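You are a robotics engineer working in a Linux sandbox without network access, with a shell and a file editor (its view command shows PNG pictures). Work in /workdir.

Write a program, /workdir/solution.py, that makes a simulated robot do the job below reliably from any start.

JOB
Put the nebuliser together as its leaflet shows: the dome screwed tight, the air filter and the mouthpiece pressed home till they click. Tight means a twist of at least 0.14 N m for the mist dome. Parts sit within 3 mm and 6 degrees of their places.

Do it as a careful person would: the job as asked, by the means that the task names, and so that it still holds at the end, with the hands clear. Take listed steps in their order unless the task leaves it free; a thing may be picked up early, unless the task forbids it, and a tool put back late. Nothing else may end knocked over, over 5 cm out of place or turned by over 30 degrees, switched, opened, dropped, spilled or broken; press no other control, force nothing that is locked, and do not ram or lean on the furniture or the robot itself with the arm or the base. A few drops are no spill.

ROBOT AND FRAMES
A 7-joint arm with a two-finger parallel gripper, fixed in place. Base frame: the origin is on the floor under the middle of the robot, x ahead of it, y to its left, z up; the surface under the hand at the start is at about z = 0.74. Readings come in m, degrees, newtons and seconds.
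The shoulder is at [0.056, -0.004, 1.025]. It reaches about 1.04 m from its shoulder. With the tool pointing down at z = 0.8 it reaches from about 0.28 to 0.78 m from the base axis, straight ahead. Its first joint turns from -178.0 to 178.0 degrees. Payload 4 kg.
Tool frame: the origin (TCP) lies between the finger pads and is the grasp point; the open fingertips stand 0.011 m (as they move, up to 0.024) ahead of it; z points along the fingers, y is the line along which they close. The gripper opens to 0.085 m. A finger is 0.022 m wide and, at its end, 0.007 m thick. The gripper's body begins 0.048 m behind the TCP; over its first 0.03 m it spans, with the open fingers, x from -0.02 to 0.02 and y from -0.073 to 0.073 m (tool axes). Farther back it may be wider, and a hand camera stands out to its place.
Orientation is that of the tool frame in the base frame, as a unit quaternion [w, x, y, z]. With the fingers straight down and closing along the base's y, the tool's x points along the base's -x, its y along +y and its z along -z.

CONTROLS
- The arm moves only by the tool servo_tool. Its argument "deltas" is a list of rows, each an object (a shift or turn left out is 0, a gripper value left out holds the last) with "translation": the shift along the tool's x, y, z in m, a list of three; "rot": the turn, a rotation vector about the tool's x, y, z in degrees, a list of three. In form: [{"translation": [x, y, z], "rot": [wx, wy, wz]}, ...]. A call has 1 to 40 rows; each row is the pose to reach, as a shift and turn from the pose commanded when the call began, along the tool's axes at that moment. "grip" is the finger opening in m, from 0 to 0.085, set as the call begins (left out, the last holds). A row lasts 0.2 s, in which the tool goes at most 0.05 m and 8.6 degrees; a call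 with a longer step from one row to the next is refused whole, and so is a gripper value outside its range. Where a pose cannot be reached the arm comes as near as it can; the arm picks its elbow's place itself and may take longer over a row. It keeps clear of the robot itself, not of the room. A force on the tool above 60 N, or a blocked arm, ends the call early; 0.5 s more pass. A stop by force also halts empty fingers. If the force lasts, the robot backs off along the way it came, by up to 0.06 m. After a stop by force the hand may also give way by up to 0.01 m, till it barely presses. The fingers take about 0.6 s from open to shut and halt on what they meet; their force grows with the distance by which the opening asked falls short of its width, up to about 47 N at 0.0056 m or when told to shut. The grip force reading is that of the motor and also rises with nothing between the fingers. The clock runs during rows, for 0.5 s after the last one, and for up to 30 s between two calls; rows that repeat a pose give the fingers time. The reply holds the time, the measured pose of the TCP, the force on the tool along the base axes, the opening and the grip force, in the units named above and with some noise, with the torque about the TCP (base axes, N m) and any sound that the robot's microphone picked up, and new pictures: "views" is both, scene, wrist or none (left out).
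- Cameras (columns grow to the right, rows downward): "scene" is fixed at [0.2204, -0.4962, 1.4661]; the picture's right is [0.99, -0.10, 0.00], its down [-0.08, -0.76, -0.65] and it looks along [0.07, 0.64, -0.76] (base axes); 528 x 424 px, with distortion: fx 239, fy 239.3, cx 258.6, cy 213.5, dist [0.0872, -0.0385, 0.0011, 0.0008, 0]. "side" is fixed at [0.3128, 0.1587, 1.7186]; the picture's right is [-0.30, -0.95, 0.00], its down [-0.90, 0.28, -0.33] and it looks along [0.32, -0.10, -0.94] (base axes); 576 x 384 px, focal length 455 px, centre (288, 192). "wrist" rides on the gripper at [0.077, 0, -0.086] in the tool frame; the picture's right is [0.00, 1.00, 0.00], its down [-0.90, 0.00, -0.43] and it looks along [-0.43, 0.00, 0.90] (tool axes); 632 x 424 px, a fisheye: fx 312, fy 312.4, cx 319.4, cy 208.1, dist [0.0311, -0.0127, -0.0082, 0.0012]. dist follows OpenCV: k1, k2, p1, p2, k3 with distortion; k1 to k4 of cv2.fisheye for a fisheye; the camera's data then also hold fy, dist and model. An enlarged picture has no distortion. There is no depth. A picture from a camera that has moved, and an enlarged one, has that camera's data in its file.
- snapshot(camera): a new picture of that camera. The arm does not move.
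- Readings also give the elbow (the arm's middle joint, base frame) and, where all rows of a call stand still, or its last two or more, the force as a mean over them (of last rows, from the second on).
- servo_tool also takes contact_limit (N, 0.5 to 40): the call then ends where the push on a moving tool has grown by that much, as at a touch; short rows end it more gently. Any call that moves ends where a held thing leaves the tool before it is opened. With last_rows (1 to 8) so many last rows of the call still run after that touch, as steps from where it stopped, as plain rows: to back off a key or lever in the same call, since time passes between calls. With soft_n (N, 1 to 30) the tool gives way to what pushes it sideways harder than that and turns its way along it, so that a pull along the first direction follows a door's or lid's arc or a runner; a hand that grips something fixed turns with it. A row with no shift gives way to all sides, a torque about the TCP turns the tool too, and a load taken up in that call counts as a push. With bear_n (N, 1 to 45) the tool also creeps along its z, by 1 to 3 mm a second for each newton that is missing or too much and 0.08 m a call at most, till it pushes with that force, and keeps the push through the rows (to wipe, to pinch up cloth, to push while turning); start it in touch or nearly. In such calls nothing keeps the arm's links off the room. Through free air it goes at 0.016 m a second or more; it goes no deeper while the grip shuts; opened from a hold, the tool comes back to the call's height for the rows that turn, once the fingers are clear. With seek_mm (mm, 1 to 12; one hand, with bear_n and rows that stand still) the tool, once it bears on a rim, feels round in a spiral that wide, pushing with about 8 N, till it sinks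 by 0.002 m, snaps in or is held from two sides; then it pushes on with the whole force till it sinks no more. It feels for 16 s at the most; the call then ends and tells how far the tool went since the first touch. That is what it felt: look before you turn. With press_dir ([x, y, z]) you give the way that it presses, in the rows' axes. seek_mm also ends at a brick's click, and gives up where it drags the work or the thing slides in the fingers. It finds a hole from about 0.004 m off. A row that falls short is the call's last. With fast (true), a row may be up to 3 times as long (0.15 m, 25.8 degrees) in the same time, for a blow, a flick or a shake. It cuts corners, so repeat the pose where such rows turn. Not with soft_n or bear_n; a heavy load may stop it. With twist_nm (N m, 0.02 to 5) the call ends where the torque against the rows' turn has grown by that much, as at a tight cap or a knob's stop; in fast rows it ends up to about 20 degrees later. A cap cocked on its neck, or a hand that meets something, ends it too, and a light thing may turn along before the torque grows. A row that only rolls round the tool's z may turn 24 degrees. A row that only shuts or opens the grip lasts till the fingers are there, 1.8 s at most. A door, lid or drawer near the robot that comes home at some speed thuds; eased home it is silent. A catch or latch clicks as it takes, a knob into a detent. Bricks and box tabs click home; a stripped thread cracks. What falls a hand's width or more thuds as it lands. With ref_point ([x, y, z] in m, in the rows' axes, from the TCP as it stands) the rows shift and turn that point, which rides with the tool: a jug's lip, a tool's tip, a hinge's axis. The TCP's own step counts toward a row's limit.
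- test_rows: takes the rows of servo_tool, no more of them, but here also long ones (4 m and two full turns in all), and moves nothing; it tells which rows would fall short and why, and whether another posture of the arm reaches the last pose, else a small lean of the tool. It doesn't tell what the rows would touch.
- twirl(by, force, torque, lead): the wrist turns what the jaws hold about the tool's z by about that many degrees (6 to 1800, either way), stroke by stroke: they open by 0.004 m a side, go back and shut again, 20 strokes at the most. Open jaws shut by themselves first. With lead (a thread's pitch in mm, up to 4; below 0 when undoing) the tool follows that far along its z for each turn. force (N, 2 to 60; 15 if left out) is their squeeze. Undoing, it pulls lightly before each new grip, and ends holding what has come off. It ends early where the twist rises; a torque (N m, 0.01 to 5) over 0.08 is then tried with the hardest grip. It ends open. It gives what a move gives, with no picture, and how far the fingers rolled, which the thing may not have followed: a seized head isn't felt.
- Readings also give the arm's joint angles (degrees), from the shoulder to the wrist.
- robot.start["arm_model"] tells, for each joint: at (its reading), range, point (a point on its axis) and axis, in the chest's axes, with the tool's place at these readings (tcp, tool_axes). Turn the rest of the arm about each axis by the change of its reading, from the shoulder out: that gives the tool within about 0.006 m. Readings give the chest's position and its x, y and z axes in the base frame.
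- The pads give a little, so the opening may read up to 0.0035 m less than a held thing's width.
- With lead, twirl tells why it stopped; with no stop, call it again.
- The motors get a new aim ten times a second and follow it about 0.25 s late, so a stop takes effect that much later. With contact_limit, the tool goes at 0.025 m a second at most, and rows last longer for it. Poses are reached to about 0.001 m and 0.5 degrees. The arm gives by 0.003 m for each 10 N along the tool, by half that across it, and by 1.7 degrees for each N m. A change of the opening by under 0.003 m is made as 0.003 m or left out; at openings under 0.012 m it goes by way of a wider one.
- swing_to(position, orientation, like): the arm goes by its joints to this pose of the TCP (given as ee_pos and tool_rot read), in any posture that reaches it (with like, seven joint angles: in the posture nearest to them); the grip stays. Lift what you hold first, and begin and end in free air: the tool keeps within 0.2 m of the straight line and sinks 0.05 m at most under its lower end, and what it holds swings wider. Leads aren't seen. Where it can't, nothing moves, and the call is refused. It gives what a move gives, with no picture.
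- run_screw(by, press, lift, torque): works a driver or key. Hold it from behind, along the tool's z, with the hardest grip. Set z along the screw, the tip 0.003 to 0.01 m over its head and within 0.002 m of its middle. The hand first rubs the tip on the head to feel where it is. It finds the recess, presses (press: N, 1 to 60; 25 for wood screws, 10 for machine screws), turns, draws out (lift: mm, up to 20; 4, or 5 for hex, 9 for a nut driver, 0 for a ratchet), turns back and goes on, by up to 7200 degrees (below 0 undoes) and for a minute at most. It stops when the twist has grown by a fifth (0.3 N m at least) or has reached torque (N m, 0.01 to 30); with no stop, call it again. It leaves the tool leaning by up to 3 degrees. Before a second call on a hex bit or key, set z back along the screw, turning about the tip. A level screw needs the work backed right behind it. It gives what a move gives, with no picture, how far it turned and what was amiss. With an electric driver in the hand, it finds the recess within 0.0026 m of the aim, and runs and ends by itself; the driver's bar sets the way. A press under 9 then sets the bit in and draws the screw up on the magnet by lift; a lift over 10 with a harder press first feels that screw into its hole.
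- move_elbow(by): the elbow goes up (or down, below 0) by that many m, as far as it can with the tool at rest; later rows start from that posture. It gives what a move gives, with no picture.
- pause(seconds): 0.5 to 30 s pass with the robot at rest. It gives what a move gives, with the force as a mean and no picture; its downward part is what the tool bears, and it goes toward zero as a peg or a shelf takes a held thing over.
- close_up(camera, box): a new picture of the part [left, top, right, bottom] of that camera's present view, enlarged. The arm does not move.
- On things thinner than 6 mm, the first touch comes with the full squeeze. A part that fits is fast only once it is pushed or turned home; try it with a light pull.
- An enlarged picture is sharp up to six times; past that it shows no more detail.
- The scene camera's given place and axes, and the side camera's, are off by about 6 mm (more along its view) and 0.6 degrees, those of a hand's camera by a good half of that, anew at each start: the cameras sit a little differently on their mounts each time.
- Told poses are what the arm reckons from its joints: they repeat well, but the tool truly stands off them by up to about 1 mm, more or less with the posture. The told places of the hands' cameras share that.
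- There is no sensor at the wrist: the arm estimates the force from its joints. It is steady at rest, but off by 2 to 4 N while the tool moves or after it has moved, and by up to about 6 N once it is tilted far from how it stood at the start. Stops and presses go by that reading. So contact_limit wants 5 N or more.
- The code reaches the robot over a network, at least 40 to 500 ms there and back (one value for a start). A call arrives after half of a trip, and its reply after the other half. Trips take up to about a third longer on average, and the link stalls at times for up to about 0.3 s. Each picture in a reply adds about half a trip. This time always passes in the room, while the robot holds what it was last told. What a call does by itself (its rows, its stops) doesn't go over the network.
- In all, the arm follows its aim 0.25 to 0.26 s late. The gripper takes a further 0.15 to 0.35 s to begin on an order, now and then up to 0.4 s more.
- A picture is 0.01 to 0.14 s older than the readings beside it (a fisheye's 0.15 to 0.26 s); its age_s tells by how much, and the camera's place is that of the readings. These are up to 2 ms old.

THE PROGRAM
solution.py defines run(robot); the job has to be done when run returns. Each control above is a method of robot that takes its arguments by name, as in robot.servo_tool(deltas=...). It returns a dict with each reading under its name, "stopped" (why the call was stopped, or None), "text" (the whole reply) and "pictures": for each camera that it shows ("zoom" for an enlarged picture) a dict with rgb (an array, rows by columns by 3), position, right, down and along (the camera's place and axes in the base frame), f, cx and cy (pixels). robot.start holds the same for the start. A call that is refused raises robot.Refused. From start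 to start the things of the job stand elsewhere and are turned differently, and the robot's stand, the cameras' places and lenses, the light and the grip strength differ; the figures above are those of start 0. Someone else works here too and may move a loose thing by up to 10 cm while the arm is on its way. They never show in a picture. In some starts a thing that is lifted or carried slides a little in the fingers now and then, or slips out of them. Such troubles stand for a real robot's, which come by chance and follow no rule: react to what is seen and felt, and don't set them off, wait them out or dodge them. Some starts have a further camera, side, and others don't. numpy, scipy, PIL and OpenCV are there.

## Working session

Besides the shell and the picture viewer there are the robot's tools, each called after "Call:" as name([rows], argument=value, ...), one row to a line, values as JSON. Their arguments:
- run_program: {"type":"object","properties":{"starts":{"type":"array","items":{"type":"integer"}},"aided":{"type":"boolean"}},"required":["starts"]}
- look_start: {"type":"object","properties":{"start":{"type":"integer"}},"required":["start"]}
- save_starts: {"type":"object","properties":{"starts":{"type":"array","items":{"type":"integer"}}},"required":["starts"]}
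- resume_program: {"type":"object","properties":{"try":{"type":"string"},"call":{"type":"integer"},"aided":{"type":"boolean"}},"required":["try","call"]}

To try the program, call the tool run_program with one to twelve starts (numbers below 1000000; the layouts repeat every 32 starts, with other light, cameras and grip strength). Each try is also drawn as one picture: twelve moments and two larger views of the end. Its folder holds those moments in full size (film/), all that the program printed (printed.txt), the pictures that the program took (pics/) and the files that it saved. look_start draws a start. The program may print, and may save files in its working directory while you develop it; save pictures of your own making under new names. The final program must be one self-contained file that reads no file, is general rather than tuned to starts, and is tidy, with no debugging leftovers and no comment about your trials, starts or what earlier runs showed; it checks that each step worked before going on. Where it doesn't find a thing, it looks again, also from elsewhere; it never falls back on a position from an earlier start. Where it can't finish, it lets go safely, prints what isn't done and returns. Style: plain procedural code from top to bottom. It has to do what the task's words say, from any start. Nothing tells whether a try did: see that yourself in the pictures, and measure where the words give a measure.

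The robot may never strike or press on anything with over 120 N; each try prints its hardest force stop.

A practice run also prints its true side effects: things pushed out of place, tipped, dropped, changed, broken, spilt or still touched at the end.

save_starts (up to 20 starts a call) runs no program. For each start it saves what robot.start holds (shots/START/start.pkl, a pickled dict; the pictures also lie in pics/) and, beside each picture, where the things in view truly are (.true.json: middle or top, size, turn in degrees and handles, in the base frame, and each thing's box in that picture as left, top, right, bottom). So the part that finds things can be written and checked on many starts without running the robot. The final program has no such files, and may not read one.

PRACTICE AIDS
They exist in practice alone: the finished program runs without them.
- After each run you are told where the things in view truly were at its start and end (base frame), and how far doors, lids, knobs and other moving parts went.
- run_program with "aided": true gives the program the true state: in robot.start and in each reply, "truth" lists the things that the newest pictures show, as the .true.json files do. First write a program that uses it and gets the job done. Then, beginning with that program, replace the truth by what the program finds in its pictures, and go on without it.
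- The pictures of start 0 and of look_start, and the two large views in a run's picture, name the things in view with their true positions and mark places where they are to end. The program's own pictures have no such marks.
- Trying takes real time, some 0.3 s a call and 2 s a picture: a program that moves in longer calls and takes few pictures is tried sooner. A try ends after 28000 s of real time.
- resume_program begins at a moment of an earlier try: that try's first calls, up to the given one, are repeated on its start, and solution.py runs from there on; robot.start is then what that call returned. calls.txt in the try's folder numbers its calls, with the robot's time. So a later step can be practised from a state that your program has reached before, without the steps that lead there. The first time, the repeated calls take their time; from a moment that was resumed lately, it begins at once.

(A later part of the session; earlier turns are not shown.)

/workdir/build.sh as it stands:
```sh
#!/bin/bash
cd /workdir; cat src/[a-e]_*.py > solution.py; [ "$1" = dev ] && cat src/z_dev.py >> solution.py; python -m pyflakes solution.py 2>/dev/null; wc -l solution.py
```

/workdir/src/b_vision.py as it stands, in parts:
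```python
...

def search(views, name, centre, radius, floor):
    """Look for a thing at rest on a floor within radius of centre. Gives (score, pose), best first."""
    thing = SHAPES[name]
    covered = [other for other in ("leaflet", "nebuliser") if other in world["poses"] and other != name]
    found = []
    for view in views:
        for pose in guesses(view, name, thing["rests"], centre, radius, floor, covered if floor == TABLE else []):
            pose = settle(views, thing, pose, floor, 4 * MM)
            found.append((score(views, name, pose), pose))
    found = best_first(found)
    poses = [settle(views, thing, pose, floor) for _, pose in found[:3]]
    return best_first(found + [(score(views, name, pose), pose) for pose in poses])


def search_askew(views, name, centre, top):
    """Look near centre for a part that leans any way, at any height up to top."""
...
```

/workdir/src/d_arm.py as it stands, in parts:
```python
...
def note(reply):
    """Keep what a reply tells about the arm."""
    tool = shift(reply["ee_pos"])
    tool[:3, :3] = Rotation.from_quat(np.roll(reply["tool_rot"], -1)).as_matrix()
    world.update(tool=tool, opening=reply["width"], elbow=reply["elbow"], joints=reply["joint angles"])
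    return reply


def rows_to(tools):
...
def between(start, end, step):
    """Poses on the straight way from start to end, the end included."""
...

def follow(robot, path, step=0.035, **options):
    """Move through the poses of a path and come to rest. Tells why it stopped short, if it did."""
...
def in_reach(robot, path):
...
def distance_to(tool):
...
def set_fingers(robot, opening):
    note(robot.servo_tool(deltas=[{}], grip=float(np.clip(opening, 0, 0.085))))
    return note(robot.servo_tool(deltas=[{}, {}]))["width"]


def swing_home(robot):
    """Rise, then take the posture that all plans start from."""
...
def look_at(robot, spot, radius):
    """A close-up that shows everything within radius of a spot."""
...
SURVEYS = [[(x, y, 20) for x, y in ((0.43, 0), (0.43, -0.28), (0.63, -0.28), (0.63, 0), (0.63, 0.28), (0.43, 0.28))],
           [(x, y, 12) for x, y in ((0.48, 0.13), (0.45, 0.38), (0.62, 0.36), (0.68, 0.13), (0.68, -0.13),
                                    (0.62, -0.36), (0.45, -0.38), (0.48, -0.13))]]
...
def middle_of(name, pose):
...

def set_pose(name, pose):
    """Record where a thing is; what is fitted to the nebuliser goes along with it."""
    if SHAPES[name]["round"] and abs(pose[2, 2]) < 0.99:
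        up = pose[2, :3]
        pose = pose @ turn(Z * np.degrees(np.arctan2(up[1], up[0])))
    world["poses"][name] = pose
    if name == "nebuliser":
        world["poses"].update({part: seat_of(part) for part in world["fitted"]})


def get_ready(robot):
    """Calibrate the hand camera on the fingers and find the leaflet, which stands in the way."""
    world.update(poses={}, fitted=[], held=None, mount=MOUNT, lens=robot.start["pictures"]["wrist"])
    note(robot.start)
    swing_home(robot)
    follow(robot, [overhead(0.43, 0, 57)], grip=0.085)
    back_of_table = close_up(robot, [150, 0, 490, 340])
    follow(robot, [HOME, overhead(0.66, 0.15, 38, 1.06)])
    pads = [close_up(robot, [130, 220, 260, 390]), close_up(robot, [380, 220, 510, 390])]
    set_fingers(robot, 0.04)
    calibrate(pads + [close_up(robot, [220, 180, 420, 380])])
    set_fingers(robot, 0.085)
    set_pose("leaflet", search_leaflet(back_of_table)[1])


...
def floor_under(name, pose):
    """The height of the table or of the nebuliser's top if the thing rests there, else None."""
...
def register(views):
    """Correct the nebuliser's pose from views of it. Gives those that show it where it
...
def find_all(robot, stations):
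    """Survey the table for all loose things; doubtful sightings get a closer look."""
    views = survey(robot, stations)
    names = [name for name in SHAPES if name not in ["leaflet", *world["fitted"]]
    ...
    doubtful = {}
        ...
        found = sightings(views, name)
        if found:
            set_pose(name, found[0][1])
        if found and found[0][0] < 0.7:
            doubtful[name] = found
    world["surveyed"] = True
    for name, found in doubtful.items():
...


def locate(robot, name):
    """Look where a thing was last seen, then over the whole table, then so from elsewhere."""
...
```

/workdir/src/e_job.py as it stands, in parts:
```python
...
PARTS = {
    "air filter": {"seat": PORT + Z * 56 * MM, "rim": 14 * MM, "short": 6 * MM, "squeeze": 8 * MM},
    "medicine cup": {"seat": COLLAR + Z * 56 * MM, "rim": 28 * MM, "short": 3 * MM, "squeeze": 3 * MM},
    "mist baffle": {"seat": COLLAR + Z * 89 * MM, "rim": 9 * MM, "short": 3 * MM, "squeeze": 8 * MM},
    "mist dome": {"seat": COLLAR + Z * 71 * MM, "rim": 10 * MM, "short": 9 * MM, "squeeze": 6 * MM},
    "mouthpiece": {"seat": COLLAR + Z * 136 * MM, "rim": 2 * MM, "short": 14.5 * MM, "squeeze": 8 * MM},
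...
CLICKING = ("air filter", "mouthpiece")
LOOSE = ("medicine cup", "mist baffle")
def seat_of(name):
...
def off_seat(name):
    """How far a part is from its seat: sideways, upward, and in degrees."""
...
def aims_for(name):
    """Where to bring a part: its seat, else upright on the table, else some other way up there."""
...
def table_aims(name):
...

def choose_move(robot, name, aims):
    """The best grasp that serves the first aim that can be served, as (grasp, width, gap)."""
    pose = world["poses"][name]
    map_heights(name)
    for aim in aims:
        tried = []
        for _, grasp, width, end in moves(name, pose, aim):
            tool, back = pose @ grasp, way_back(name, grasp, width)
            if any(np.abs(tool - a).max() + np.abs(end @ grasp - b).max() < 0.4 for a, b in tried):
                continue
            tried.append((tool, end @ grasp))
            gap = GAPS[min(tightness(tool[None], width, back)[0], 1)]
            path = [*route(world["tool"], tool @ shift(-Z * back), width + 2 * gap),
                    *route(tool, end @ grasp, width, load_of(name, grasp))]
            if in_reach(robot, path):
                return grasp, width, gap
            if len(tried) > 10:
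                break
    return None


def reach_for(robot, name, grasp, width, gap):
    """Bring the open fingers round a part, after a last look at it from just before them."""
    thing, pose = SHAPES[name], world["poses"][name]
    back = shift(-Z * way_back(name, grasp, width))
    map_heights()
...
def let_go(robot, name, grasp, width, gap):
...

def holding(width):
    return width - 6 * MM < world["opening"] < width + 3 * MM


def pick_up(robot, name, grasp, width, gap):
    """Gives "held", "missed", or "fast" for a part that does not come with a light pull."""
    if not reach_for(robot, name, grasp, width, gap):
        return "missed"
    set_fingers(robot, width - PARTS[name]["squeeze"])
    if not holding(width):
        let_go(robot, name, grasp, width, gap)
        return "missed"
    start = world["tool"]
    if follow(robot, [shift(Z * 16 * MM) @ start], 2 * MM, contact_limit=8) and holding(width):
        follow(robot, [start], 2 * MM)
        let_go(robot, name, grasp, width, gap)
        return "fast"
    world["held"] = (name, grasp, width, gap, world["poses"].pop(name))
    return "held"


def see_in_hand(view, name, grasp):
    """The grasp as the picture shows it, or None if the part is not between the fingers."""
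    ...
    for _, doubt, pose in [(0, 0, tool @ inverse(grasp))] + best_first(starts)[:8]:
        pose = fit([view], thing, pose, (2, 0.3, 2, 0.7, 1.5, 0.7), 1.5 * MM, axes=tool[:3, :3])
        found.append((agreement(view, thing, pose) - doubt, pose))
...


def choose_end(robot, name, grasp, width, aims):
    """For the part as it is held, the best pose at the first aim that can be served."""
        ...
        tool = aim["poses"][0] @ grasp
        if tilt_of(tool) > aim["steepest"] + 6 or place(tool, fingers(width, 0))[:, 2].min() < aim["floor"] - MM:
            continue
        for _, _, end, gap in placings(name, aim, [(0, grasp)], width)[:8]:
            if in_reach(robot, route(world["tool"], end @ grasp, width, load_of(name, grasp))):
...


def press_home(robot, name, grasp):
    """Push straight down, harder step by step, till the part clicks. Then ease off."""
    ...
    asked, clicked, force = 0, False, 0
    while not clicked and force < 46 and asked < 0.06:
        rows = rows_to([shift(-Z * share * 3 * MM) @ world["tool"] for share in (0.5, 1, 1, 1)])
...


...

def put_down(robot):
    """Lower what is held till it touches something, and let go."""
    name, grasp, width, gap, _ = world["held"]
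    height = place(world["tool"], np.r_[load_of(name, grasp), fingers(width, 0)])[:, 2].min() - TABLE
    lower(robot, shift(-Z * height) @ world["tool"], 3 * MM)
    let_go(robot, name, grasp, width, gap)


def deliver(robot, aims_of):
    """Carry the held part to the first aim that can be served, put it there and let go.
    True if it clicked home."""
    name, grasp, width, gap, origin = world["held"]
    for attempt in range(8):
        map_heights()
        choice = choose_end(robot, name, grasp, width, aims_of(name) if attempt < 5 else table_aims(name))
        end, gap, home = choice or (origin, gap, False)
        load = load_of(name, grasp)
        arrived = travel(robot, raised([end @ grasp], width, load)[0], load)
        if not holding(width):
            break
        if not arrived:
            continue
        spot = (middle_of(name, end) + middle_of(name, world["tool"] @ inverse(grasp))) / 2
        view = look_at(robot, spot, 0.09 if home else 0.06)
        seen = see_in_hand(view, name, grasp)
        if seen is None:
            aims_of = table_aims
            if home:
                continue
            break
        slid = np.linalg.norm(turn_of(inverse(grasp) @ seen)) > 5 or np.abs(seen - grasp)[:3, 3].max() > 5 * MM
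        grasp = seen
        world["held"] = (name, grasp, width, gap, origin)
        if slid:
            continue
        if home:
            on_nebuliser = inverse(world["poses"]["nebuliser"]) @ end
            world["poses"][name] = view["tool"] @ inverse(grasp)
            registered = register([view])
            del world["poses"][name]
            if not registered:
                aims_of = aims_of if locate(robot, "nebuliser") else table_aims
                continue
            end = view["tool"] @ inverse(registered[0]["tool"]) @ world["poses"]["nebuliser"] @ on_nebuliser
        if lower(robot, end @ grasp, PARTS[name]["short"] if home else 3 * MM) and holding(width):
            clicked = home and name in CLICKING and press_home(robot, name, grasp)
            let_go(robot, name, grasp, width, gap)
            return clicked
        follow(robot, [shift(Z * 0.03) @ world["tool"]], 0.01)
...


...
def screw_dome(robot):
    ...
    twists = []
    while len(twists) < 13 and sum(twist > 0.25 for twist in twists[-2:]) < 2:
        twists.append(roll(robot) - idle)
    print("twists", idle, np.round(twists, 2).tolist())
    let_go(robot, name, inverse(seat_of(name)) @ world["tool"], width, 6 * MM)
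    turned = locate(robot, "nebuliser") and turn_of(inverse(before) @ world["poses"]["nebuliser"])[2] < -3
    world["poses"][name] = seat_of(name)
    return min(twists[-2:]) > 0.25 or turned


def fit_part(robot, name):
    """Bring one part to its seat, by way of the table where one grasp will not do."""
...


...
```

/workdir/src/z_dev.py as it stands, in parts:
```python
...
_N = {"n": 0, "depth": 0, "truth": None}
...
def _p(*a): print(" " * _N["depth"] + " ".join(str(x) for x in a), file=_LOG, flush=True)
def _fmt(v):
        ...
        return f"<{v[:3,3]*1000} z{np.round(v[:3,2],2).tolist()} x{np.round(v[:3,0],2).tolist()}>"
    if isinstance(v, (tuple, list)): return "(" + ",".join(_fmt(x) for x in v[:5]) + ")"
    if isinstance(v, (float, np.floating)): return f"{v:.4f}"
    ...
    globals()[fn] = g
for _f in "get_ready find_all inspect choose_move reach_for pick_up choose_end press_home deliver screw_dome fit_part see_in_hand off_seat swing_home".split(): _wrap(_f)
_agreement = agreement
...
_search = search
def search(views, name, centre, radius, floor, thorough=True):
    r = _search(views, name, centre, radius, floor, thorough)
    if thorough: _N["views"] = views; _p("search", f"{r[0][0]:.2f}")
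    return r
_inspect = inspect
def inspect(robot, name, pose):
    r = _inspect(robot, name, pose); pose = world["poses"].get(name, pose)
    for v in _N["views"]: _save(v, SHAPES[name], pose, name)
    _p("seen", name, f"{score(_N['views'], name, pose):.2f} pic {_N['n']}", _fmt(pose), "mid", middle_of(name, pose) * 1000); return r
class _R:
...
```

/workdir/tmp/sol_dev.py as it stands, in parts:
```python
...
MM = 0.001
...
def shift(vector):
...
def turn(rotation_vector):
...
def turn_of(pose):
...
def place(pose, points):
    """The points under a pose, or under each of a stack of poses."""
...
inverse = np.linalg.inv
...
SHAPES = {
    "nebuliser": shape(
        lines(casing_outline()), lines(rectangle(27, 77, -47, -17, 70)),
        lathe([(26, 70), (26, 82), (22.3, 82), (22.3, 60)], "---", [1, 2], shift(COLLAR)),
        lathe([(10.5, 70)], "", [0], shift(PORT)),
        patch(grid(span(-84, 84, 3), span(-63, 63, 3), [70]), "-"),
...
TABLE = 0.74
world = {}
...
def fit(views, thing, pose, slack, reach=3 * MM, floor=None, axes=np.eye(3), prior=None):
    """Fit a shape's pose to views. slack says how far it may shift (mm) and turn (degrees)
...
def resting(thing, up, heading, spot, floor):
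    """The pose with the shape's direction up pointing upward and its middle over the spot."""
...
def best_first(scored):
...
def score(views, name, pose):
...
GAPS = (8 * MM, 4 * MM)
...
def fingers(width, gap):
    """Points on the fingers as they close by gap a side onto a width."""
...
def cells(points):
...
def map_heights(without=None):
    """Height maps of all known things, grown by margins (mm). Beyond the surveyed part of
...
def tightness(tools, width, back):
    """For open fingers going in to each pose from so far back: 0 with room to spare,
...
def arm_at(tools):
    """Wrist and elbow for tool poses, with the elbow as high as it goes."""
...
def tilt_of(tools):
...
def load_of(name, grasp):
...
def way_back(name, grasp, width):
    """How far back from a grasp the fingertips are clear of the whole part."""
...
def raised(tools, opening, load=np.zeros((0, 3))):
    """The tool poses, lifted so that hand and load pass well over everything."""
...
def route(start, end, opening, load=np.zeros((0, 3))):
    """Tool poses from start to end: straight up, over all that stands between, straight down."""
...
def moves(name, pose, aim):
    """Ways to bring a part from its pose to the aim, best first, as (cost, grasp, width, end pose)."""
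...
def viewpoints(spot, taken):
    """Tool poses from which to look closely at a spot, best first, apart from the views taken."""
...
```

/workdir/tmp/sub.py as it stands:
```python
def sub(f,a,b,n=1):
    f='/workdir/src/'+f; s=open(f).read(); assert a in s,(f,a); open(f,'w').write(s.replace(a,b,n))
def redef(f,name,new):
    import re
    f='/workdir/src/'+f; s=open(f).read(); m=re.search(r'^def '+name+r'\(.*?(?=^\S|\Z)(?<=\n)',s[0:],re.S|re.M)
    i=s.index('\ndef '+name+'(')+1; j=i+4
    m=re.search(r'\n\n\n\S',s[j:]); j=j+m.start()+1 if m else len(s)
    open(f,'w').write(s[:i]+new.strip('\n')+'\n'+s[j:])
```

```bash
cd /workdir/tmp; export OMP_NUM_THREADS=1; python - <<'E'
from sub import *
# ---- arm
sub('d_arm.py','''    world.update(tool=tool, opening=reply["width"], elbow=reply["elbow"], joints=reply["joint angles"])
''','''    world.update(tool=tool, opening=reply["width"], elbow=reply["elbow"], joints=reply["joint angles"])
    if "left the tool" in (reply.get("stopped") or ""):
        world["slipped"] = True
''')
redef('d_arm.py','travel','''
def mend_posture(robot):
    """Start afresh if the elbow has wandered to the side or behind the shoulder."""
    if world["joints"][1] < -12 or abs(world["joints"][2]) > 75:
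        swing_home(robot)


def travel(robot, end, load=np.zeros((0, 3))):
    """Go to a pose by way of free air, keeping the elbow up. True if the tool got there."""
    mend_posture(robot)
    if not in_reach(robot, route(world["tool"], end, world["opening"], load)):
        swing_home(robot)
    path = route(world["tool"], end, world["opening"], load)
    for leg in np.array_split(path[1:-1], len(path) // 16 + 1):
        if follow(robot, leg):
            return False
        sag = arm_at(world["tool"])[1][2] - world["elbow"][2]
        if sag > 0.06:
            note(robot.move_elbow(by=min(sag - 0.01, 0.3)))
    if distance_to(end) > 2 * MM:
        follow(robot, [end], 0.01, contact_limit=12)
    return distance_to(end) < 6 * MM
''')
redef('d_arm.py','creep','''
def creep(robot, end, limit, slow=14 * MM):
    """Go straight to a pose, slowly over the last stretch, unless the tool touches something first."""
    near = shift((world["tool"] - end)[:3, 3] * slow / max(distance_to(end), slow)) @ end
    return follow(robot, between(world["tool"], near, 5 * MM) + between(near, end, 1.5 * MM), contact_limit=limit)
''')
sub('d_arm.py','''    return note(robot.servo_tool(deltas=[{}, {}]))["width"]
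''','''    note(robot.servo_tool(deltas=[{}, {}]))
    world["slipped"] = False
''')
redef('d_arm.py','set_pose','''
def on_nebuliser(name, pose):
    return name in PARTS and "nebuliser" in world["poses"] and middle_of(name, pose)[2] > TABLE + 0.06


def set_pose(name, pose):
    """Record where a thing is; what lies on the nebuliser goes along with it."""
    poses = world["poses"]
    if SHAPES[name]["round"] and abs(pose[2, 2]) < 0.99:
        up = pose[2, :3]
        pose = pose @ turn(Z * np.degrees(np.arctan2(up[1], up[0])))
    if name == "nebuliser":
        poses.update({part: pose @ inverse(poses[name]) @ poses[part]
                      for part in poses if on_nebuliser(part, poses[part])})
    poses[name] = pose
''')
redef('d_arm.py','inspect','''
def view_twice(robot, spot, radius):
    """Close-ups of a spot from two sides."""
    load = load_of(*world["held"][:2]) if world["held"] else np.zeros((0, 3))
    views = []
    map_heights()
    for _ in range(2):
        mend_posture(robot)
        for tool in viewpoints(spot, views):
            if in_reach(robot, route(world["tool"], tool, world["opening"], load)) and travel(robot, tool, load):
                views.append(look_at(robot, spot, radius))
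                break
    return views


def inspect(robot, name, pose):
    """Look closely where a thing should be, and record its pose if it is there."""
    thing, spot = SHAPES[name], middle_of(name, pose)
    views = view_twice(robot, spot + Z * 0.03 * (name == "nebuliser"), thing["size"] + 0.03)
    if on_nebuliser(name, pose):
        views = register(views)
    if not views:
        return False
    found = search(views, name, spot, 0.04, floor_under(name, pose) or TABLE)
    if name in PARTS:
        for guess in [pose, seat_of(name)] if on_nebuliser(name, pose) else [pose]:
            guess = fit(views, thing, guess, (5, 5, 5, 10, 10, 10), 4 * MM)
            found.append((score(views, name, guess) - 0.05, guess))
        if best_first(found)[0][0] < 0.7:
            map_heights(name)
            askew = search_askew(views, name, spot, world["heights"][26][cells(spot)])
            found += [(rating - 0.05, guess) for rating, guess in askew]
    rating, pose = best_first(found)[0]
    if rating > 0.52:
        set_pose(name, pose)
    return rating > 0.52
''')
sub('d_arm.py','''        if found:
            set_pose(name, found[0][1])
        if found and found[0][0] < 0.7:
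            doubtful[name] = found
''','''        if found and (found[0][0] >= 0.7 or name not in world["poses"]):
            set_pose(name, found[0][1])
        if found and found[0][0] < 0.7:
            doubtful[name] = found
''')
sub('d_arm.py','fitted=[], held=None,','fitted=[], held=None, misses=[],')

# ---- job
redef('e_job.py','choose_move','''
def choose_move(robot, name, aims):
    """The best grasp that serves the first aim that can be served, as (grasp, width, gap).
    Grasps like those that missed before come late."""
    mend_posture(robot)
    map_heights(name)
    for aim in aims:
        options, tried = moves(name, world["poses"][name], aim), []
        options.sort(key=lambda option: option[0] + 3 * sum(np.abs(option[1] @ option[2] - miss).max() < 0.2
                                                            for miss in world["misses"]))
        for _, pose, grasp, width, end in options:
            tool, back = pose @ grasp, way_back(name, grasp, width)
            if any(np.abs(tool - a).max() + np.abs(end @ grasp - b).max() < 0.4 for a, b in tried):
                continue
            tried.append((tool, end @ grasp))
            gap = GAPS[min(tightness(tool[None], width, back)[0], 1)]
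            path = [*route(world["tool"], tool @ shift(-Z * back), width + 2 * gap),
                    *route(tool, end @ grasp, width, load_of(name, grasp))]
            if in_reach(robot, path):
                world["poses"][name] = pose
                return grasp, width, gap
            if len(tried) > 10:
                break
    return None
''')
redef('e_job.py','holding','''
def holding(width):
    return not world["slipped"] and width - 6 * MM < world["opening"] < width + 3 * MM


def comes_free(robot, width):
    """Pull lightly on what the fingers hold; if it does not come, ease off again."""
    start = world["tool"]
    if follow(robot, [shift(Z * 16 * MM) @ start], 2 * MM, contact_limit=8) and holding(width):
        follow(robot, [start], 2 * MM)
        return False
    return True
''')
redef('e_job.py','pick_up','''
def pick_up(robot, name, grasp, width, gap):
    """Gives "held", "missed", or "fast" for a part that does not come with a light pull."""
    world["misses"].append(world["poses"][name] @ grasp)
    if not reach_for(robot, name, grasp, width, gap):
        return "missed"
    set_fingers(robot, width - PARTS[name]["squeeze"])
    outcome = "missed" if not holding(width) else "held" if comes_free(robot, width) else "fast"
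    if outcome == "held":
        world.update(held=(name, grasp, width, gap, world["poses"].pop(name)), misses=[])
    else:
        let_go(robot, name, grasp, width, gap)
    return outcome
''')
sub('e_job.py','(2, 0.3, 2, 0.7, 1.5, 0.7)','(2, 0.3, 2, 0.7, 1.5, 0.7 if thing["round"] else 2)')
sub('e_job.py','''        if tilt_of(tool) > aim["steepest"] + 6 or place(tool, fingers(width, 0))[:, 2].min() < aim["floor"] - MM:
            continue
''','''        if (all(hold[3] * MM != width for hold in aim["holds"]) or tilt_of(tool) > aim["steepest"] + 6
                or place(tool, fingers(width, 0))[:, 2].min() < aim["floor"] - MM):
            continue
''')
sub('e_job.py','def press_home(robot, name, grasp):','def press_home(robot):')
sub('e_job.py','while not clicked and force < 46 and asked < 0.06:','while not clicked and force < 46 and asked < 0.06 and not world["slipped"]:')
redef('e_job.py','lower','''
def lower(robot, tool):
    """Lower the held part till it touches down. Gives how far that is above this pose of the tool."""
    follow(robot, [shift(Z * (world["tool"] - tool)[2, 3]) @ tool])
    short = np.inf
    while short > 2 * MM and not world["slipped"]:
        creep(robot, shift(-Z * 6 * MM) @ tool, 6, 24 * MM)
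        before, short = short, (world["tool"] - tool)[2, 3]
        if short > before - MM:
            break
    return short


def feel_for_opening(robot):
    """Feel round on a rim till the held part sinks in. Gives how far it sank."""
    before = world["tool"]
    note(robot.servo_tool(deltas=[{}] * 3, bear_n=10, seek_mm=4, press_dir=(-before[2, :3]).tolist()))
    return (before - world["tool"])[2, 3]


def set_in(robot, name, tool, width):
    """Set the held part into its seat, and press it home if it clicks. True if that worked."""
    short, allowed = lower(robot, tool), PARTS[name]["short"]
    if allowed < short < 0.02 and holding(width):
        short -= feel_for_opening(robot)
    if short > allowed or not holding(width):
        return False
    if name not in CLICKING or press_home(robot):
        return True
    if holding(width) and feel_for_opening(robot) > MM and press_home(robot):
        return True
    return not comes_free(robot, width)
''')
redef('e_job.py','put_down','''
def put_down(robot):
    """Lower what is held till it touches something, and let go."""
    name, grasp, width, gap, _ = world["held"]
    height = place(world["tool"], np.r_[load_of(name, grasp), fingers(width, 0)])[:, 2].min() - TABLE
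    lower(robot, shift(-Z * height) @ world["tool"])
    let_go(robot, name, grasp, width, gap)


def note_fall(name, grasp):
    """Expect a part that left the fingers on whatever lies under them."""
    spot = middle_of(name, world["tool"] @ inverse(grasp))
    floor = world["heights"][2][cells(spot)]
    world["poses"][name] = resting(SHAPES[name], Z, 0, spot, floor if floor < spot[2] else TABLE)
    world["held"] = None
''')
redef('e_job.py','deliver','''
def deliver(robot, aims_of):
    """Carry the held part to the first aim that can be served, put it there and let go.
    True if it went into its seat."""
    name, grasp, width, gap, origin = world["held"]
    for attempt in range(8):
        if not holding(width):
            break
        mend_posture(robot)
        map_heights()
        choice = choose_end(robot, name, grasp, width, aims_of(name) if attempt < 4 else table_aims(name))
        end, gap, home = choice or (origin, gap, False)
        load = load_of(name, grasp)
        if not travel(robot, raised([end @ grasp], width, load)[0], load) or not holding(width):
            continue
        spot = (middle_of(name, end) + middle_of(name, world["tool"] @ inverse(grasp))) / 2
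        view = look_at(robot, spot, 0.09 if home else 0.06)
        seen = see_in_hand(view, name, grasp)
        if seen is None:
            aims_of = table_aims
            if home:
                continue
            break
        slid = np.linalg.norm(turn_of(inverse(grasp) @ seen)) > 5 or np.abs(seen - grasp)[:3, 3].max() > 5 * MM
        grasp = seen
        world["held"] = (name, grasp, width, gap, origin)
        if slid:
            continue
        if home:
            end = seat_in_view(view, name, grasp, end)
            if end is None:
                aims_of = aims_of if locate(robot, "nebuliser") else table_aims
                continue
            done = set_in(robot, name, end @ grasp, width)
        else:
            done = lower(robot, end @ grasp) < 10 * MM and holding(width)
            world["plain"][cells(middle_of(name, end))] &= done
        if done:
            let_go(robot, name, grasp, width, gap)
            return home
        if holding(width):
            follow(robot, [shift(Z * 0.03) @ world["tool"]], 0.01)
    if holding(width):
        put_down(robot)
    else:
        note_fall(name, grasp)
        set_fingers(robot, width + 2 * GAPS[1])
    return False
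''')
sub('e_job.py','''def deliver(robot, aims_of):''','''def seat_in_view(view, name, grasp, end):
    """The end pose on the nebuliser as this view shows it, or None if the nebuliser has moved."""
    end = inverse(world["poses"]["nebuliser"]) @ end
    world["poses"][name] = view["tool"] @ inverse(grasp)
    registered = register([view])
    del world["poses"][name]
    if not registered:
        return None
    return view["tool"] @ inverse(registered[0]["tool"]) @ world["poses"]["nebuliser"] @ end


def deliver(robot, aims_of):''')
sub('e_job.py','''    while len(twists) < 13 and sum(twist > 0.25 for twist in twists[-2:]) < 2:''','''    while len(twists) < 13 and sum(twist > 0.4 for twist in twists[-2:]) < 2:''')
sub('e_job.py','''    print("twists", idle, np.round(twists, 2).tolist())
''','')
sub('e_job.py','return min(twists[-2:]) > 0.25 or turned','return min(twists[-2:]) > 0.4 or turned')
redef('e_job.py','fit_part','''
def make_room(robot, name):
    """Move the nearest other loose part to a bare place. True if one was taken."""
    def apart(other):
        return np.linalg.norm(middle_of(other, world["poses"][other]) - middle_of(name, world["poses"][name]))

    for other in sorted(set(PARTS) & set(world["poses"]) - {name, *world["fitted"]}, key=apart):
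        move = apart(other) < 0.15 and locate(robot, other) and choose_move(robot, other, table_aims(other))
        if move and pick_up(robot, other, *move) == "held":
            deliver(robot, table_aims)
            return True
    return False


def fit_part(robot, name):
    """Bring one part to its seat, by way of the table where one grasp will not do."""
    fast = False
    for _ in range(15):
        if not locate(robot, name):
            return False
        aside, above, twist = off_seat(name)
        if aside < 3 * MM and abs(above) < 3 * MM and twist < 6 and (fast or name in LOOSE):
            return True
        if name == "mist dome" and aside < 5 * MM and above < 10 * MM and twist < 6:
            fast = screw_dome(robot)
            continue
        move = choose_move(robot, name, aims_for(name))
        if move is None:
            if not make_room(robot, name):
                find_all(robot, SURVEYS[1])
            continue
        outcome = pick_up(robot, name, *move)
        fast = deliver(robot, aims_for) and name in CLICKING if outcome == "held" else outcome == "fast"
        if len(world["misses"]) % 3 == 2:
            find_all(robot, SURVEYS[0])
    return False
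''')
sub('z_dev.py','''def search(views, name, centre, radius, floor, thorough=True):
    r = _search(views, name, centre, radius, floor, thorough)
    if thorough: _N["views"] = views; _p("search", f"{r[0][0]:.2f}")
    return r''','''def search(views, name, centre, radius, floor):
    r = _search(views, name, centre, radius, floor)
    if radius < 0.05: _N["views"] = views; _p("search", f"{r[0][0]:.2f}")
    return r
_roll = roll
def roll(robot):
    r = _roll(robot); _N.setdefault("tw", []).append(r); return r
_sd = screw_dome
def screw_dome(robot):
    _N["tw"] = []; r = _sd(robot); _p("twists", _N["tw"]); return r''')
sub('z_dev.py','press_home deliver','press_home lower feel_for_opening comes_free make_room search_askew deliver')
sub('z_dev.py','''    r = _inspect(robot, name, pose);''','''    _N["views"] = []; r = _inspect(robot, name, pose);''')
sub('z_dev.py','''    if isinstance(v, (tuple, list)): return "(" + ",".join(_fmt(x) for x in v[:5]) + ")"''','''    if isinstance(v, list) and v and isinstance(v[0], tuple): v = v[0]
    if isinstance(v, (tuple, list)): return "(" + ",".join(_fmt(x) for x in v[:5]) + ")"''')
sub('z_dev.py','''    _p("seen", name, f"{score(_N['views'], name, pose):.2f}''','''    _p("seen" if r else "UNSEEN", name, f"{score(_N['views'], name, pose) if _N['views'] else -1:.2f}''')
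E
cd ..; ./build.sh dev
```

```text
1599 solution.py
```

```bash
cd /workdir/tmp; python - <<'E'
from sub import *
sub('e_job.py','''    fast = False
    for _ in range(15):''','''    fast, world["misses"] = False, []
    for _ in range(15):''')
sub('d_arm.py','fitted=[], held=None, misses=[],','fitted=[], held=None,')
E
cd ..; ./build.sh dev
```

```text
1599 solution.py
```

Call:
run_program(starts=[13,14,15,16,17,18,19,20])

```text
start 13: the program ran to its end; ended at 833 s after 447 calls; force stops 0; side effects: none; picture: runs/027_start13/film.png
truly, at the start (base frame, m): nebuliser middle [0.552, -0.029, 0.781], turned -87.0 degrees; medicine cup middle [0.483, 0.347, 0.76], turned -127.0 degrees; mist baffle middle [0.526, 0.166, 0.754], turned 79.0 degrees; air filter middle [0.588, 0.224, 0.754], turned 52.0 degrees; mist dome middle [0.65, -0.251, 0.769], turned -165.0 degrees; mouthpiece middle [0.661, 0.068, 0.752], turned 175.0 degrees; yellow lead middle [0.542, 0.517, 0.743]; blue lead middle [0.647, 0.424, 0.743]
truly, at the end (base frame, m): nebuliser middle [0.552, -0.029, 0.781], turned -87.0 degrees; medicine cup middle [0.556, 0.011, 0.816], turned -117.0 degrees; mist baffle middle [0.556, 0.012, 0.843], turned 98.0 degrees; air filter middle [0.581, -0.085, 0.81], turned 9.0 degrees; mist dome middle [0.555, 0.012, 0.852], turned -57.0 degrees; mouthpiece middle [0.548, 0.011, 0.907], turned -87.0 degrees; drying peg middle [0.515, -0.18, 0.752], turned -90.0 degrees
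The nebuliser is assembled.

start 14: the program ran to its end; ended at 736 s after 364 calls; force stops 0; side effects: none; picture: runs/027_start14/film.png
truly, at the start (base frame, m): nebuliser middle [0.607, 0.0, 0.781], turned -106.0 degrees; medicine cup middle [0.611, 0.341, 0.76], turned 61.0 degrees; mist baffle middle [0.671, 0.213, 0.754], turned 96.0 degrees; air filter middle [0.604, 0.266, 0.754], turned -24.0 degrees; mist dome middle [0.754, -0.256, 0.769], turned 99.0 degrees; mouthpiece middle [0.617, -0.235, 0.752], turned 34.0 degrees; drying peg middle [0.565, -0.18, 0.752], turned -90.0 degrees
truly, at the end (base frame, m): nebuliser middle [0.607, 0.001, 0.781], turned -107.0 degrees; medicine cup middle [0.624, 0.037, 0.816], turned 45.0 degrees; mist baffle middle [0.624, 0.037, 0.843], turned 79.0 degrees; air filter middle [0.615, -0.062, 0.81], turned -27.0 degrees; mist dome middle [0.624, 0.038, 0.852], turned 88.0 degrees; mouthpiece middle [0.617, 0.04, 0.906], turned -106.0 degrees; drying peg middle [0.565, -0.18, 0.752], turned -90.0 degrees
The nebuliser is assembled.

start 15: the program ran to its end; ended at 986 s after 513 calls; force stops 1, the hardest at 60 N; side effects: none; picture: runs/027_start15/film.png
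truly, at the start (base frame, m): nebuliser middle [0.713, 0.059, 0.781], turned -76.0 degrees; medicine cup middle [0.581, 0.21, 0.76], turned -91.0 degrees; mist baffle middle [0.556, 0.057, 0.754], turned 4.0 degrees; air filter middle [0.584, -0.162, 0.754], turned 57.0 degrees; mist dome middle [0.667, -0.184, 0.769], turned -114.0 degrees; mouthpiece middle [0.487, -0.032, 0.752], turned 91.0 degrees; yellow lead middle [0.592, 0.417, 0.743]
truly, at the end (base frame, m): nebuliser middle [0.712, 0.077, 0.781], turned -93.0 degrees; medicine cup middle [0.72, 0.116, 0.816], turned -80.0 degrees; mist baffle middle [0.72, 0.116, 0.843], turned 34.0 degrees; air filter middle [0.735, 0.018, 0.81], turned 43.0 degrees; mist dome middle [0.719, 0.116, 0.852], turned -132.0 degrees; mouthpiece middle [0.712, 0.117, 0.906], turned -92.0 degrees
The nebuliser is assembled.

start 16: the program ran to its end; ended at 905 s after 468 calls; force stops 0; side effects: none; picture: runs/027_start16/film.png
truly, at the start (base frame, m): nebuliser middle [0.687, -0.035, 0.781], turned -45.0 degrees; medicine cup middle [0.59, 0.145, 0.76], turned -1.0 degrees; mist baffle middle [0.747, 0.234, 0.754], turned -170.0 degrees; air filter middle [0.736, 0.136, 0.754], turned 22.0 degrees; mist dome middle [0.609, -0.315, 0.769], turned 66.0 degrees; mouthpiece middle [0.67, -0.311, 0.752], turned 134.0 degrees
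truly, at the end (base frame, m): nebuliser middle [0.687, -0.035, 0.781], turned -45.0 degrees; medicine cup middle [0.663, -0.003, 0.816], turned -35.0 degrees; mist baffle middle [0.662, -0.003, 0.843], turned 135.0 degrees; air filter middle [0.746, -0.058, 0.81], turned 7.0 degrees; mist dome middle [0.663, -0.003, 0.852], turned -76.0 degrees; mouthpiece middle [0.658, -0.007, 0.906], turned -46.0 degrees; drying peg middle [0.615, -0.23, 0.752], turned -90.0 degrees
The nebuliser is assembled.

start 17: the program ran to its end; ended at 841 s after 398 calls; force stops 0; side effects: none; picture: runs/027_start17/film.png
truly, at the start (base frame, m): nebuliser middle [0.589, -0.137, 0.781], turned 13.0 degrees; medicine cup middle [0.671, 0.128, 0.76], turned 35.0 degrees; mist baffle middle [0.527, 0.046, 0.754], turned -18.0 degrees; air filter middle [0.593, -0.015, 0.754], turned -19.0 degrees; mist dome middle [0.726, -0.315, 0.769], turned -5.0 degrees; mouthpiece middle [0.62, -0.372, 0.752], turned 33.0 degrees
truly, at the end (base frame, m): nebuliser middle [0.589, -0.137, 0.781], turned 12.0 degrees; medicine cup middle [0.549, -0.141, 0.816], turned 48.0 degrees; mist baffle middle [0.55, -0.141, 0.843], turned -5.0 degrees; air filter middle [0.64, -0.1, 0.81], turned -7.0 degrees; mist dome middle [0.548, -0.141, 0.852], turned -102.0 degrees; mouthpiece middle [0.55, -0.147, 0.906], turned 11.0 degrees
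The nebuliser is assembled.

start 18: the program ran to its end; ended at 847 s after 482 calls; force stops 0; side effects: none; picture: runs/027_start18/film.png
truly, at the start (base frame, m): nebuliser middle [0.669, 0.006, 0.781], turned -15.0 degrees; medicine cup middle [0.921, 0.32, 0.76], turned 98.0 degrees; mist baffle middle [0.687, 0.301, 0.754], turned -142.0 degrees; air filter middle [0.774, 0.144, 0.754], turned 174.0 degrees; mist dome middle [0.623, 0.183, 0.769], turned -81.0 degrees; mouthpiece middle [0.581, -0.225, 0.752], turned 35.0 degrees; drying peg middle [0.615, -0.18, 0.752], turned -90.0 degrees
truly, at the end (base frame, m): nebuliser middle [0.668, 0.006, 0.781], turned -16.0 degrees; medicine cup middle [0.631, 0.021, 0.816], turned 157.0 degrees; mist baffle middle [0.63, 0.021, 0.843], turned -157.0 degrees; air filter middle [0.731, 0.015, 0.81], turned 158.0 degrees; mist dome middle [0.631, 0.021, 0.852], turned -75.0 degrees; mouthpiece middle [0.629, 0.015, 0.907], turned -16.0 degrees; drying peg middle [0.615, -0.18, 0.752], turned -90.0 degrees
The nebuliser is assembled.

start 19: the program ran to its end; ended at 810 s after 432 calls; force stops 0; side effects: none; picture: runs/027_start19/film.png
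truly, at the start (base frame, m): nebuliser middle [0.602, -0.011, 0.781], turned 165.0 degrees; medicine cup middle [0.647, 0.2, 0.76], turned 4.0 degrees; mist baffle middle [0.834, 0.308, 0.754], turned 49.0 degrees; air filter middle [0.544, 0.16, 0.754], turned 131.0 degrees; mist dome middle [0.691, -0.166, 0.769], turned 140.0 degrees; mouthpiece middle [0.717, -0.036, 0.755], turned 160.0 degrees; drying peg middle [0.565, -0.18, 0.752], turned -90.0 degrees
truly, at the end (base frame, m): nebuliser middle [0.602, -0.011, 0.781], turned 164.0 degrees; medicine cup middle [0.639, -0.026, 0.816], turned -11.0 degrees; mist baffle middle [0.639, -0.027, 0.843], turned 64.0 degrees; air filter middle [0.539, -0.02, 0.81], turned 116.0 degrees; mist dome middle [0.639, -0.026, 0.852], turned -90.0 degrees; mouthpiece middle [0.641, -0.02, 0.906], turned 163.0 degrees; drying peg middle [0.565, -0.18, 0.752], turned -90.0 degrees
The nebuliser is assembled.

start 20: the program ran to its end; ended at 929 s after 482 calls; force stops 0; side effects: none; picture: runs/027_start20/film.png
truly, at the start (base frame, m): nebuliser middle [0.748, 0.111, 0.781], turned 90.0 degrees; medicine cup middle [0.586, 0.234, 0.76], turned 145.0 degrees; mist baffle middle [0.666, 0.321, 0.754], turned -146.0 degrees; air filter middle [0.614, 0.403, 0.754], turned -50.0 degrees; mist dome middle [0.706, -0.149, 0.769], turned 85.0 degrees; mouthpiece middle [0.59, 0.048, 0.752], turned -88.0 degrees
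truly, at the end (base frame, m): nebuliser middle [0.749, 0.112, 0.781], turned 88.0 degrees; medicine cup middle [0.743, 0.072, 0.816], turned 143.0 degrees; mist baffle middle [0.743, 0.072, 0.843], turned -151.0 degrees; air filter middle [0.724, 0.17, 0.81], turned -89.0 degrees; mist dome middle [0.742, 0.072, 0.852], turned -60.0 degrees; mouthpiece middle [0.749, 0.071, 0.906], turned 87.0 degrees; drying peg middle [0.615, -0.18, 0.752], turned -90.0 degrees
The nebuliser is assembled.
```

```bash
cd /workdir; grep -h "twists" runs/027_*/log.txt | sed -E 's/^ +//'; echo; grep -c "UNSEEN" runs/027_*/log.txt | tr '\n' ' '; echo; grep -H "left the tool\|feel_for_opening [0-9-]\|press_home False\|thud\|make_room\|choose_move None\|choose_end None" runs/027_*/log.txt | sed -E 's|runs/027_||; s|/log.txt: *| |' | cut -c1-170; n=$(grep -n "60\b.* N\|force on the tool r\|above" runs/027_start15/log.txt | head -1 | cut -d: -f1); sed -n "$((n-14)),$((n+12))p" runs/027_start15/log.txt | cut -c1-200
```

```text
twists [0.09, 0.09, 0.07, 0.07, 0.34, 0.32, 0.32, 0.47, 0.73, 0.74]
twists [0.02, 0.05, 0.18, -0.04, 0.18, 0.31, 0.24, 0.25, 0.53, 0.78, 0.64]
twists [-0.03, -0.06, -0.04, -0.06, 0.17, 0.16, 0.18, 0.48, 0.67]
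twists [-0.06, -0.09, -0.09, -0.05, 0.17, 0.14, 0.19, 0.11, 0.19, 0.11, 0.53, 0.57]
twists [-0.11, -0.15, -0.09, -0.03, 0.24, 0.08, 0.1, 0.05, 0.16, 0.13, 0.42, 0.63]
twists [0.02, 0.04, 0.02, 0.02, 0.33, 0.2, 0.09, 0.2, 0.46, 0.72]
twists [0.11, 0.11, 0.13, 0.08, 0.36, 0.31, 0.3, 0.36, 0.35, 0.32, 0.28, 0.29, 0.65, 0.84]
twists [-0.03, -0.12, 0.03, -0.16, 0.18, 0.17, 0.16, 0.15, 0.17, 0.43, 0.71, 0.79]

runs/027_start13/log.txt:1 runs/027_start14/log.txt:0 runs/027_start15/log.txt:1 runs/027_start16/log.txt:1 runs/027_start17/log.txt:0 runs/027_start18/log.txt:0 runs/027_start19/log.txt:1 runs/027_start20/log.txt:2 
start15 ! 144 servo_tool [0.5811, 0.2101, 0.7926] F [1.2, 0.0, -2.3] w 0.041 q [20, 49, -2, 80, 2, 51, -23] stopped in row 1: the held thing left the tool; the commanded 
start15 < choose_end None 0s
start15 < choose_end None 0s
start15 < choose_end None 0s
start15 < choose_end None 0s
start16 < feel_for_opening 0.0122 0s
start16 ! 144 servo_tool [0.7053, 0.1268, 0.8389] F [1.0, 0.1, 1.1] w 0.0037 q [8, 49, -8, 74, 13, 44, -20] stopped in row 8: the held thing left the tool; the commanded 
start16 ! 327 servo_tool [0.5996, 0.2806, 0.817] F [-0.2, -0.5, 2.1] w 0.0163 q [94, 92, 82, 94, -39, 32, 64] stopped in row 18: the held thing left the tool; the command
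start17 < feel_for_opening 0.0112 0s
start18 ! 362 servo_tool [0.6489, 0.2648, 0.7984] F [-0.8, -1.0, -0.7] w 0.0179 q [31, 61, 3, 53, 10, 68, -94] stopped in row 11: the held thing left the tool; the comman
start19 ! 346 servo_tool [0.5752, 0.3142, 0.7639] F [0.3, -0.7, 2.7] w 0.058 q [44, 50, 14, 91, -7, 26, -40] stopped in row 19: the held thing left the tool; the commande
start20 ! 373 servo_tool [0.6301, -0.1342, 0.8174] F [-2.1, 1.7, 0.3] w 0.0144 q [-44, 58, -22, 75, -24, 57, 6] stopped in row 12: the held thing left the tool; the comma
  search 0.82
 < inspect True 2s
 seen mist dome 0.82 pic 32 <[548.6 310.1 740.1] z[0.0, -0.0, 1.0] x[1.0, -0.0, -0.0]> mid [548.6 310.1 781.1]
 > off_seat mist dome
 < off_seat (0.2643,-0.0709,0.0002) 0s
 > choose_move mist dome
 < choose_move (<[-0.2 -0.4 39.4] z[0.09, 0.15, -0.98] x[0.49, 0.85, 0.17]>,0.0586,0.0080) 2s
 > pick_up mist dome
  > reach_for mist dome
   reach_for agree 0.50 pic 33 <[548.9 309.9 740.2] z[0.0, -0.0, 1.0] x[1.0, -0.0, -0.0]>
   ! 256 servo_tool [0.547, 0.3074, 0.7907] F [0.6, -1.1, -1.0] w 0.0749 q [33, 46, 6, 88, -15, 38, 43] None []
   ! 257 servo_tool [0.5491, 0.3103, 0.7793] F [0.9, -0.3, -0.3] w 0.0749 q [33, 48, 6, 88, -16, 37, 43] None []
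  < reach_for True 0s
  > comes_free
   ! 260 servo_tool [0.5491, 0.3095, 0.7948] F [-0.9, -0.9, -0.8] w 0.0581 q [33, 46, 6, 87, -15, 39, 42] None []
  < comes_free True 0s
 < pick_up held 0s
 > deliver
  > choose_end mist dome
  < choose_end (<[707.6  99.  811. ] z[0.0, 0.0, 1.0] x[0.48, -0.88, 0.0]>,0.0080,True) 0s
  > see_in_hand mist dome
  < see_in_hand <[ 0.1  0.  37.8] z[0.08, 0.15, -0.99] x[0.49, 0.85, 0.17]> 2s
  hand agree 0.58 pic 34 moved [-0.2 -0.1 -1.6] [-0.1  0.4 -0. ]
  > lower
   ! 267 servo_tool [0.7076, 0.0996, 0.86] F [-0.3, -0.5, -0.9] w 0.0581 q [22, 51, 27, 66, -24, 58, 4] None []
   ! 268 servo_tool [0.7083, 0.0993, 0.8559] F [-0.4, 0.0, -2.0] w 0.0581 q [22, 51, 27, 66, -24, 58, 4] stopped in row 8: the force on the tool changed by as much as was aske []
   ! 269 servo_tool [0.7083, 0.0993, 0.8558] F [-0.2, 0.1, -1.9] w 0.0581 q [22, 51, 27, 66, -24, 58, 4] stopped in row 6: the force on the tool changed by as much as was aske []
```

```bash
cd /workdir; sed -i 's/swing\\|off_seat/swing\\|< lower\\|< comes_free True\\|off_seat/' tmp/lg.sh; tmp/lg.sh 027_start15 | grep -v move_elbow | sed -n '14,200p' | awk '/fit_part True/{n++} n>=3' | cut -c1-140 | head -90
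```

```text
< fit_part True
< search_askew (0.6411,<[ 683.5 -146.2  768.7] z[-0.4,-0.91,-0.01] x[0,-0.01,1.0]>)
seen mist dome 0.68 pic 27 <[ 683.5 -146.2  769.5] z[-0.4,-0.91,-0.01] x[0,-0.01,1.0]>
< choose_move (<[ 3.1  0.  29.2] z[-0.64,0,-0.77] x[0.77,0,-0.64]>,0.0586,0.0080)
reach_for agree 0.68 pic 28 <[ 683.7 -147.1  769.8] z[-0.41,-0.91,-0.01] x[-0.01,-0.01,1.0]>
< choose_end (<[550. 310. 740.] z[0,0,1.0] x[0.5,-0.87,0]>,0.0080,False)
hand agree 0.74 pic 29 moved [-1.1 -0.1 10.4] [-0.1 -0.7  0.1]
< choose_end (<[550. 310. 740.] z[0,0,1.0] x[0.5,-0.87,0]>,0.0080,False)
hand agree 0.74 pic 30 moved [-0. -0. -0.] [-0.  -0.1  0. ]
! 234 [0.5549,0.3001,0.7783] F [1.5,-0.4,-0.1] w 0.0578 TOUCH17
seen mist dome 0.82 pic 32 <[548.6 310.1 740.1] z[0,0,1.0] x[1.0,0,0]>
< choose_move (<[-0.2 -0.4 39.4] z[0.09,0.15,-0.98] x[0.49,0.85,0.17]>,0.0586,0.0080)
reach_for agree 0.50 pic 33 <[548.9 309.9 740.2] z[0,0,1.0] x[1.0,0,0]>
< choose_end (<[707.6  99.  811. ] z[0,0,1.0] x[0.48,-0.88,0]>,0.0080,True)
hand agree 0.58 pic 34 moved [-0.2 -0.1 -1.6] [-0.1  0.4 -0. ]
! 268 [0.7083,0.0993,0.8559] F [-0.4,0,-2.0] w 0.0581 TOUCH8
! 269 [0.7083,0.0993,0.8558] F [-0.2,0.1,-1.9] w 0.0581 TOUCH6
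< deliver True
seen mist dome 0.81 pic 36 <[707.8  99.1 817.5] z[0,0,1.0] x[0.48,-0.88,0]>
reach_for agree 0.60 pic 37 <[707.8  99.3 817.4] z[0,0,1.0] x[0.23,-0.97,0]>
! 290 twirl [0.7082,0.0996,0.8524] F [-0.4,-2.0,-1.2] w 0.0707 the twist at the wrist rose to the torque asked for []
seen nebuliser 0.98 pic 39 <[711.9  59.2 739.8] z[0,0,1.0] x[0.22,-0.98,0]>
< screw_dome True
twists [-0.03,-0.06,-0.04,-0.06,0.17,0.16,0.18,0.48,0.67]
seen mist dome 0.79 pic 41 <[708.2  99.4 811. ] z[0,0,1.0] x[1.0,0,0]>
< fit_part True
seen mouthpiece 0.83 pic 43 <[512.4 -14.7 754.1] z[-0.69,-0.72,-0.05] x[0,0.07,-1.0]>
< choose_move (<[-16.4   0.   24.1] z[0.87,0,-0.5] x[0.5,0,0.87]>,0.0258,0.0080)
reach_for agree 0.92 pic 44 <[512.7 -14.6 755.5] z[-0.69,-0.72,-0.08] x[0.01,0.11,-0.99]>
< choose_end (<[ 558.9 -170.   740. ] z[0,0,1.0] x[0,-1.0,0]>,0.0080,False)
hand agree 0.89 pic 45 moved [-0.2 -0.3  0.2] [-0.2  0.2 -1.1]
! 350 [0.5593,-0.1538,0.7646] F [1.0,-1.9,1.1] w 0.0255 TOUCH17
seen mouthpiece 0.88 pic 47 <[ 558.9 -170.8  740.3] z[0,0,1.0] x[-0.02,-1.0,0]>
< choose_move (<[-0.  -1.6 28.2] z[0,0.09,-1.0] x[0,1.0,0.09]>,0.0258,0.0080)
reach_for agree 0.94 pic 48 <[ 558.9 -170.8  740.1] z[0,0,1.0] x[-0.02,-1.0,0]>
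< choose_end (<[707.9  99.4 876. ] z[0,0,1.0] x[0.22,-0.98,0]>,0.0040,True)
hand agree 0.44 pic 49 moved [ 6.2  0.1 -6.3] [ 0.2 -3.8 -0.4]
< choose_end None
! 388 [0.5513,-0.1722,0.7868] F [-0.7,-0.6,-2.2] w 0.0228 stopped in row 5: the force on the tool passed its limit at 60 N (the  []
< choose_end None
hand agree 0.65 pic 50 moved [ 0.   0.  11.7] [-0.2 -0.9 -0. ]
< choose_end (<[558.6 312.3 740. ] z[0,0,1.0] x[0.26,-0.97,0]>,0.0080,False)
hand agree 0.62 pic 51 moved [-0. -0.  0.] [ 0.1 -0.   0. ]
! 398 [0.5505,0.3097,0.784] F [0.4,-0.5,0] w 0.0228 TOUCH10
! 399 [0.5511,0.3104,0.7838] F [0.3,-1.4,-1.2] w 0.0228 TOUCH6
< choose_end (<[ 558.6 -167.7  740. ] z[0,0,1.0] x[0.26,-0.97,0]>,0.0080,False)
hand agree 0.58 pic 52 moved [ 0.1 -0.  -0.1] [-0.  -0.1  0.1]
! 407 [0.5507,-0.1701,0.7841] F [0.8,-0.1,0.3] w 0.0228 TOUCH10
! 408 [0.5508,-0.1701,0.7841] F [0.1,-0.1,0.1] w 0.0228 TOUCH5
< choose_end (<[ 548.6 -107.7  740. ] z[0,0,1.0] x[0.26,-0.97,0]>,0.0080,False)
hand agree 0.79 pic 53 moved [-6.5  0.  10.7] [-0.   3.1  0.2]
! 415 [0.5405,-0.1097,0.7837] F [-0.5,-0.1,-1.0] w 0.0228 TOUCH13
seen mouthpiece 0.88 pic 55 <[ 545.7 -107.3  740.1] z[0,0,1.0] x[0.26,-0.97,0]>
< choose_move (<[-0.  -1.6 28.2] z[0,0.09,-1.0] x[0,1.0,0.09]>,0.0258,0.0080)
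reach_for agree 0.92 pic 56 <[ 545.8 -107.8  740.1] z[0,0,1.0] x[0.25,-0.97,0]>
< choose_end (<[707.9  99.4 876. ] z[0,0,1.0] x[0.22,-0.98,0]>,0.0040,True)
hand agree 0.65 pic 57 moved [ 0.4 -0.2 -0.9] [-0.4 -0.2 -0.1]
seen nebuliser 0.98 pic 59 <[711.5  76.8 739.8] z[0,0,1.0] x[-0.05,-1.0,0]>
< choose_end (<[ 548.9 -110.   740. ] z[0,0,1.0] x[0,-1.0,0]>,0.0080,False)
hand agree 0.67 pic 60 moved [-0.1 -0.  -0. ] [-0.1  0.1  0. ]
! 458 [0.5472,-0.1104,0.7683] F [0.2,0.5,0.8] w 0.0255 TOUCH17
seen mouthpiece 0.87 pic 62 <[ 548.7 -110.4  740.1] z[0,0,1.0] x[-0.01,-1.0,0]>
< choose_move (<[ 0.   0.4 28.4] z[0,0.09,-1.0] x[0,1.0,0.09]>,0.0258,0.0080)
reach_for agree 0.95 pic 63 <[ 548.4 -110.3  740.1] z[0,0,1.0] x[-0.01,-1.0,0]>
< choose_end (<[718.4 116.5 875.8] z[0,0,1.0] x[-0.05,-1.0,0]>,0.0040,True)
hand agree 0.72 pic 64 moved [ 0.4 -0.4 -0.3] [-0.7 -0.3  0.5]
! 488 [0.7188,0.1163,0.9173] F [-0.4,-1.2,1.2] w 0.0255 TOUCH13
! 489 [0.7186,0.1164,0.9168] F [0.3,-1.4,1.6] w 0.0255 TOUCH6
! 490 pause [0.7186,0.1164,0.9168] F [0.4,-1.4,1.8] w 0.0255
! 499 [0.7187,0.1165,0.9037] F [-8.0,-1.4,18.8] w 0.0255 None ['heard: snap']
< press_home True
< deliver True
seen mouthpiece 0.86 pic 66 <[718.1 116.2 877.1] z[0,0.01,1.0] x[-0.04,-1.0,0.01]>
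< fit_part True
```

```bash
cd /workdir; export OMP_NUM_THREADS=1; r=runs/027_start15; python tmp/mont.py tmp/m.png 3 520 $r/d048*.jpg $r/d049*.jpg $r/d050*.jpg $r/d052*.jpg $r/d053*.jpg $r/d057*.jpg
```

```text
(no output)
```

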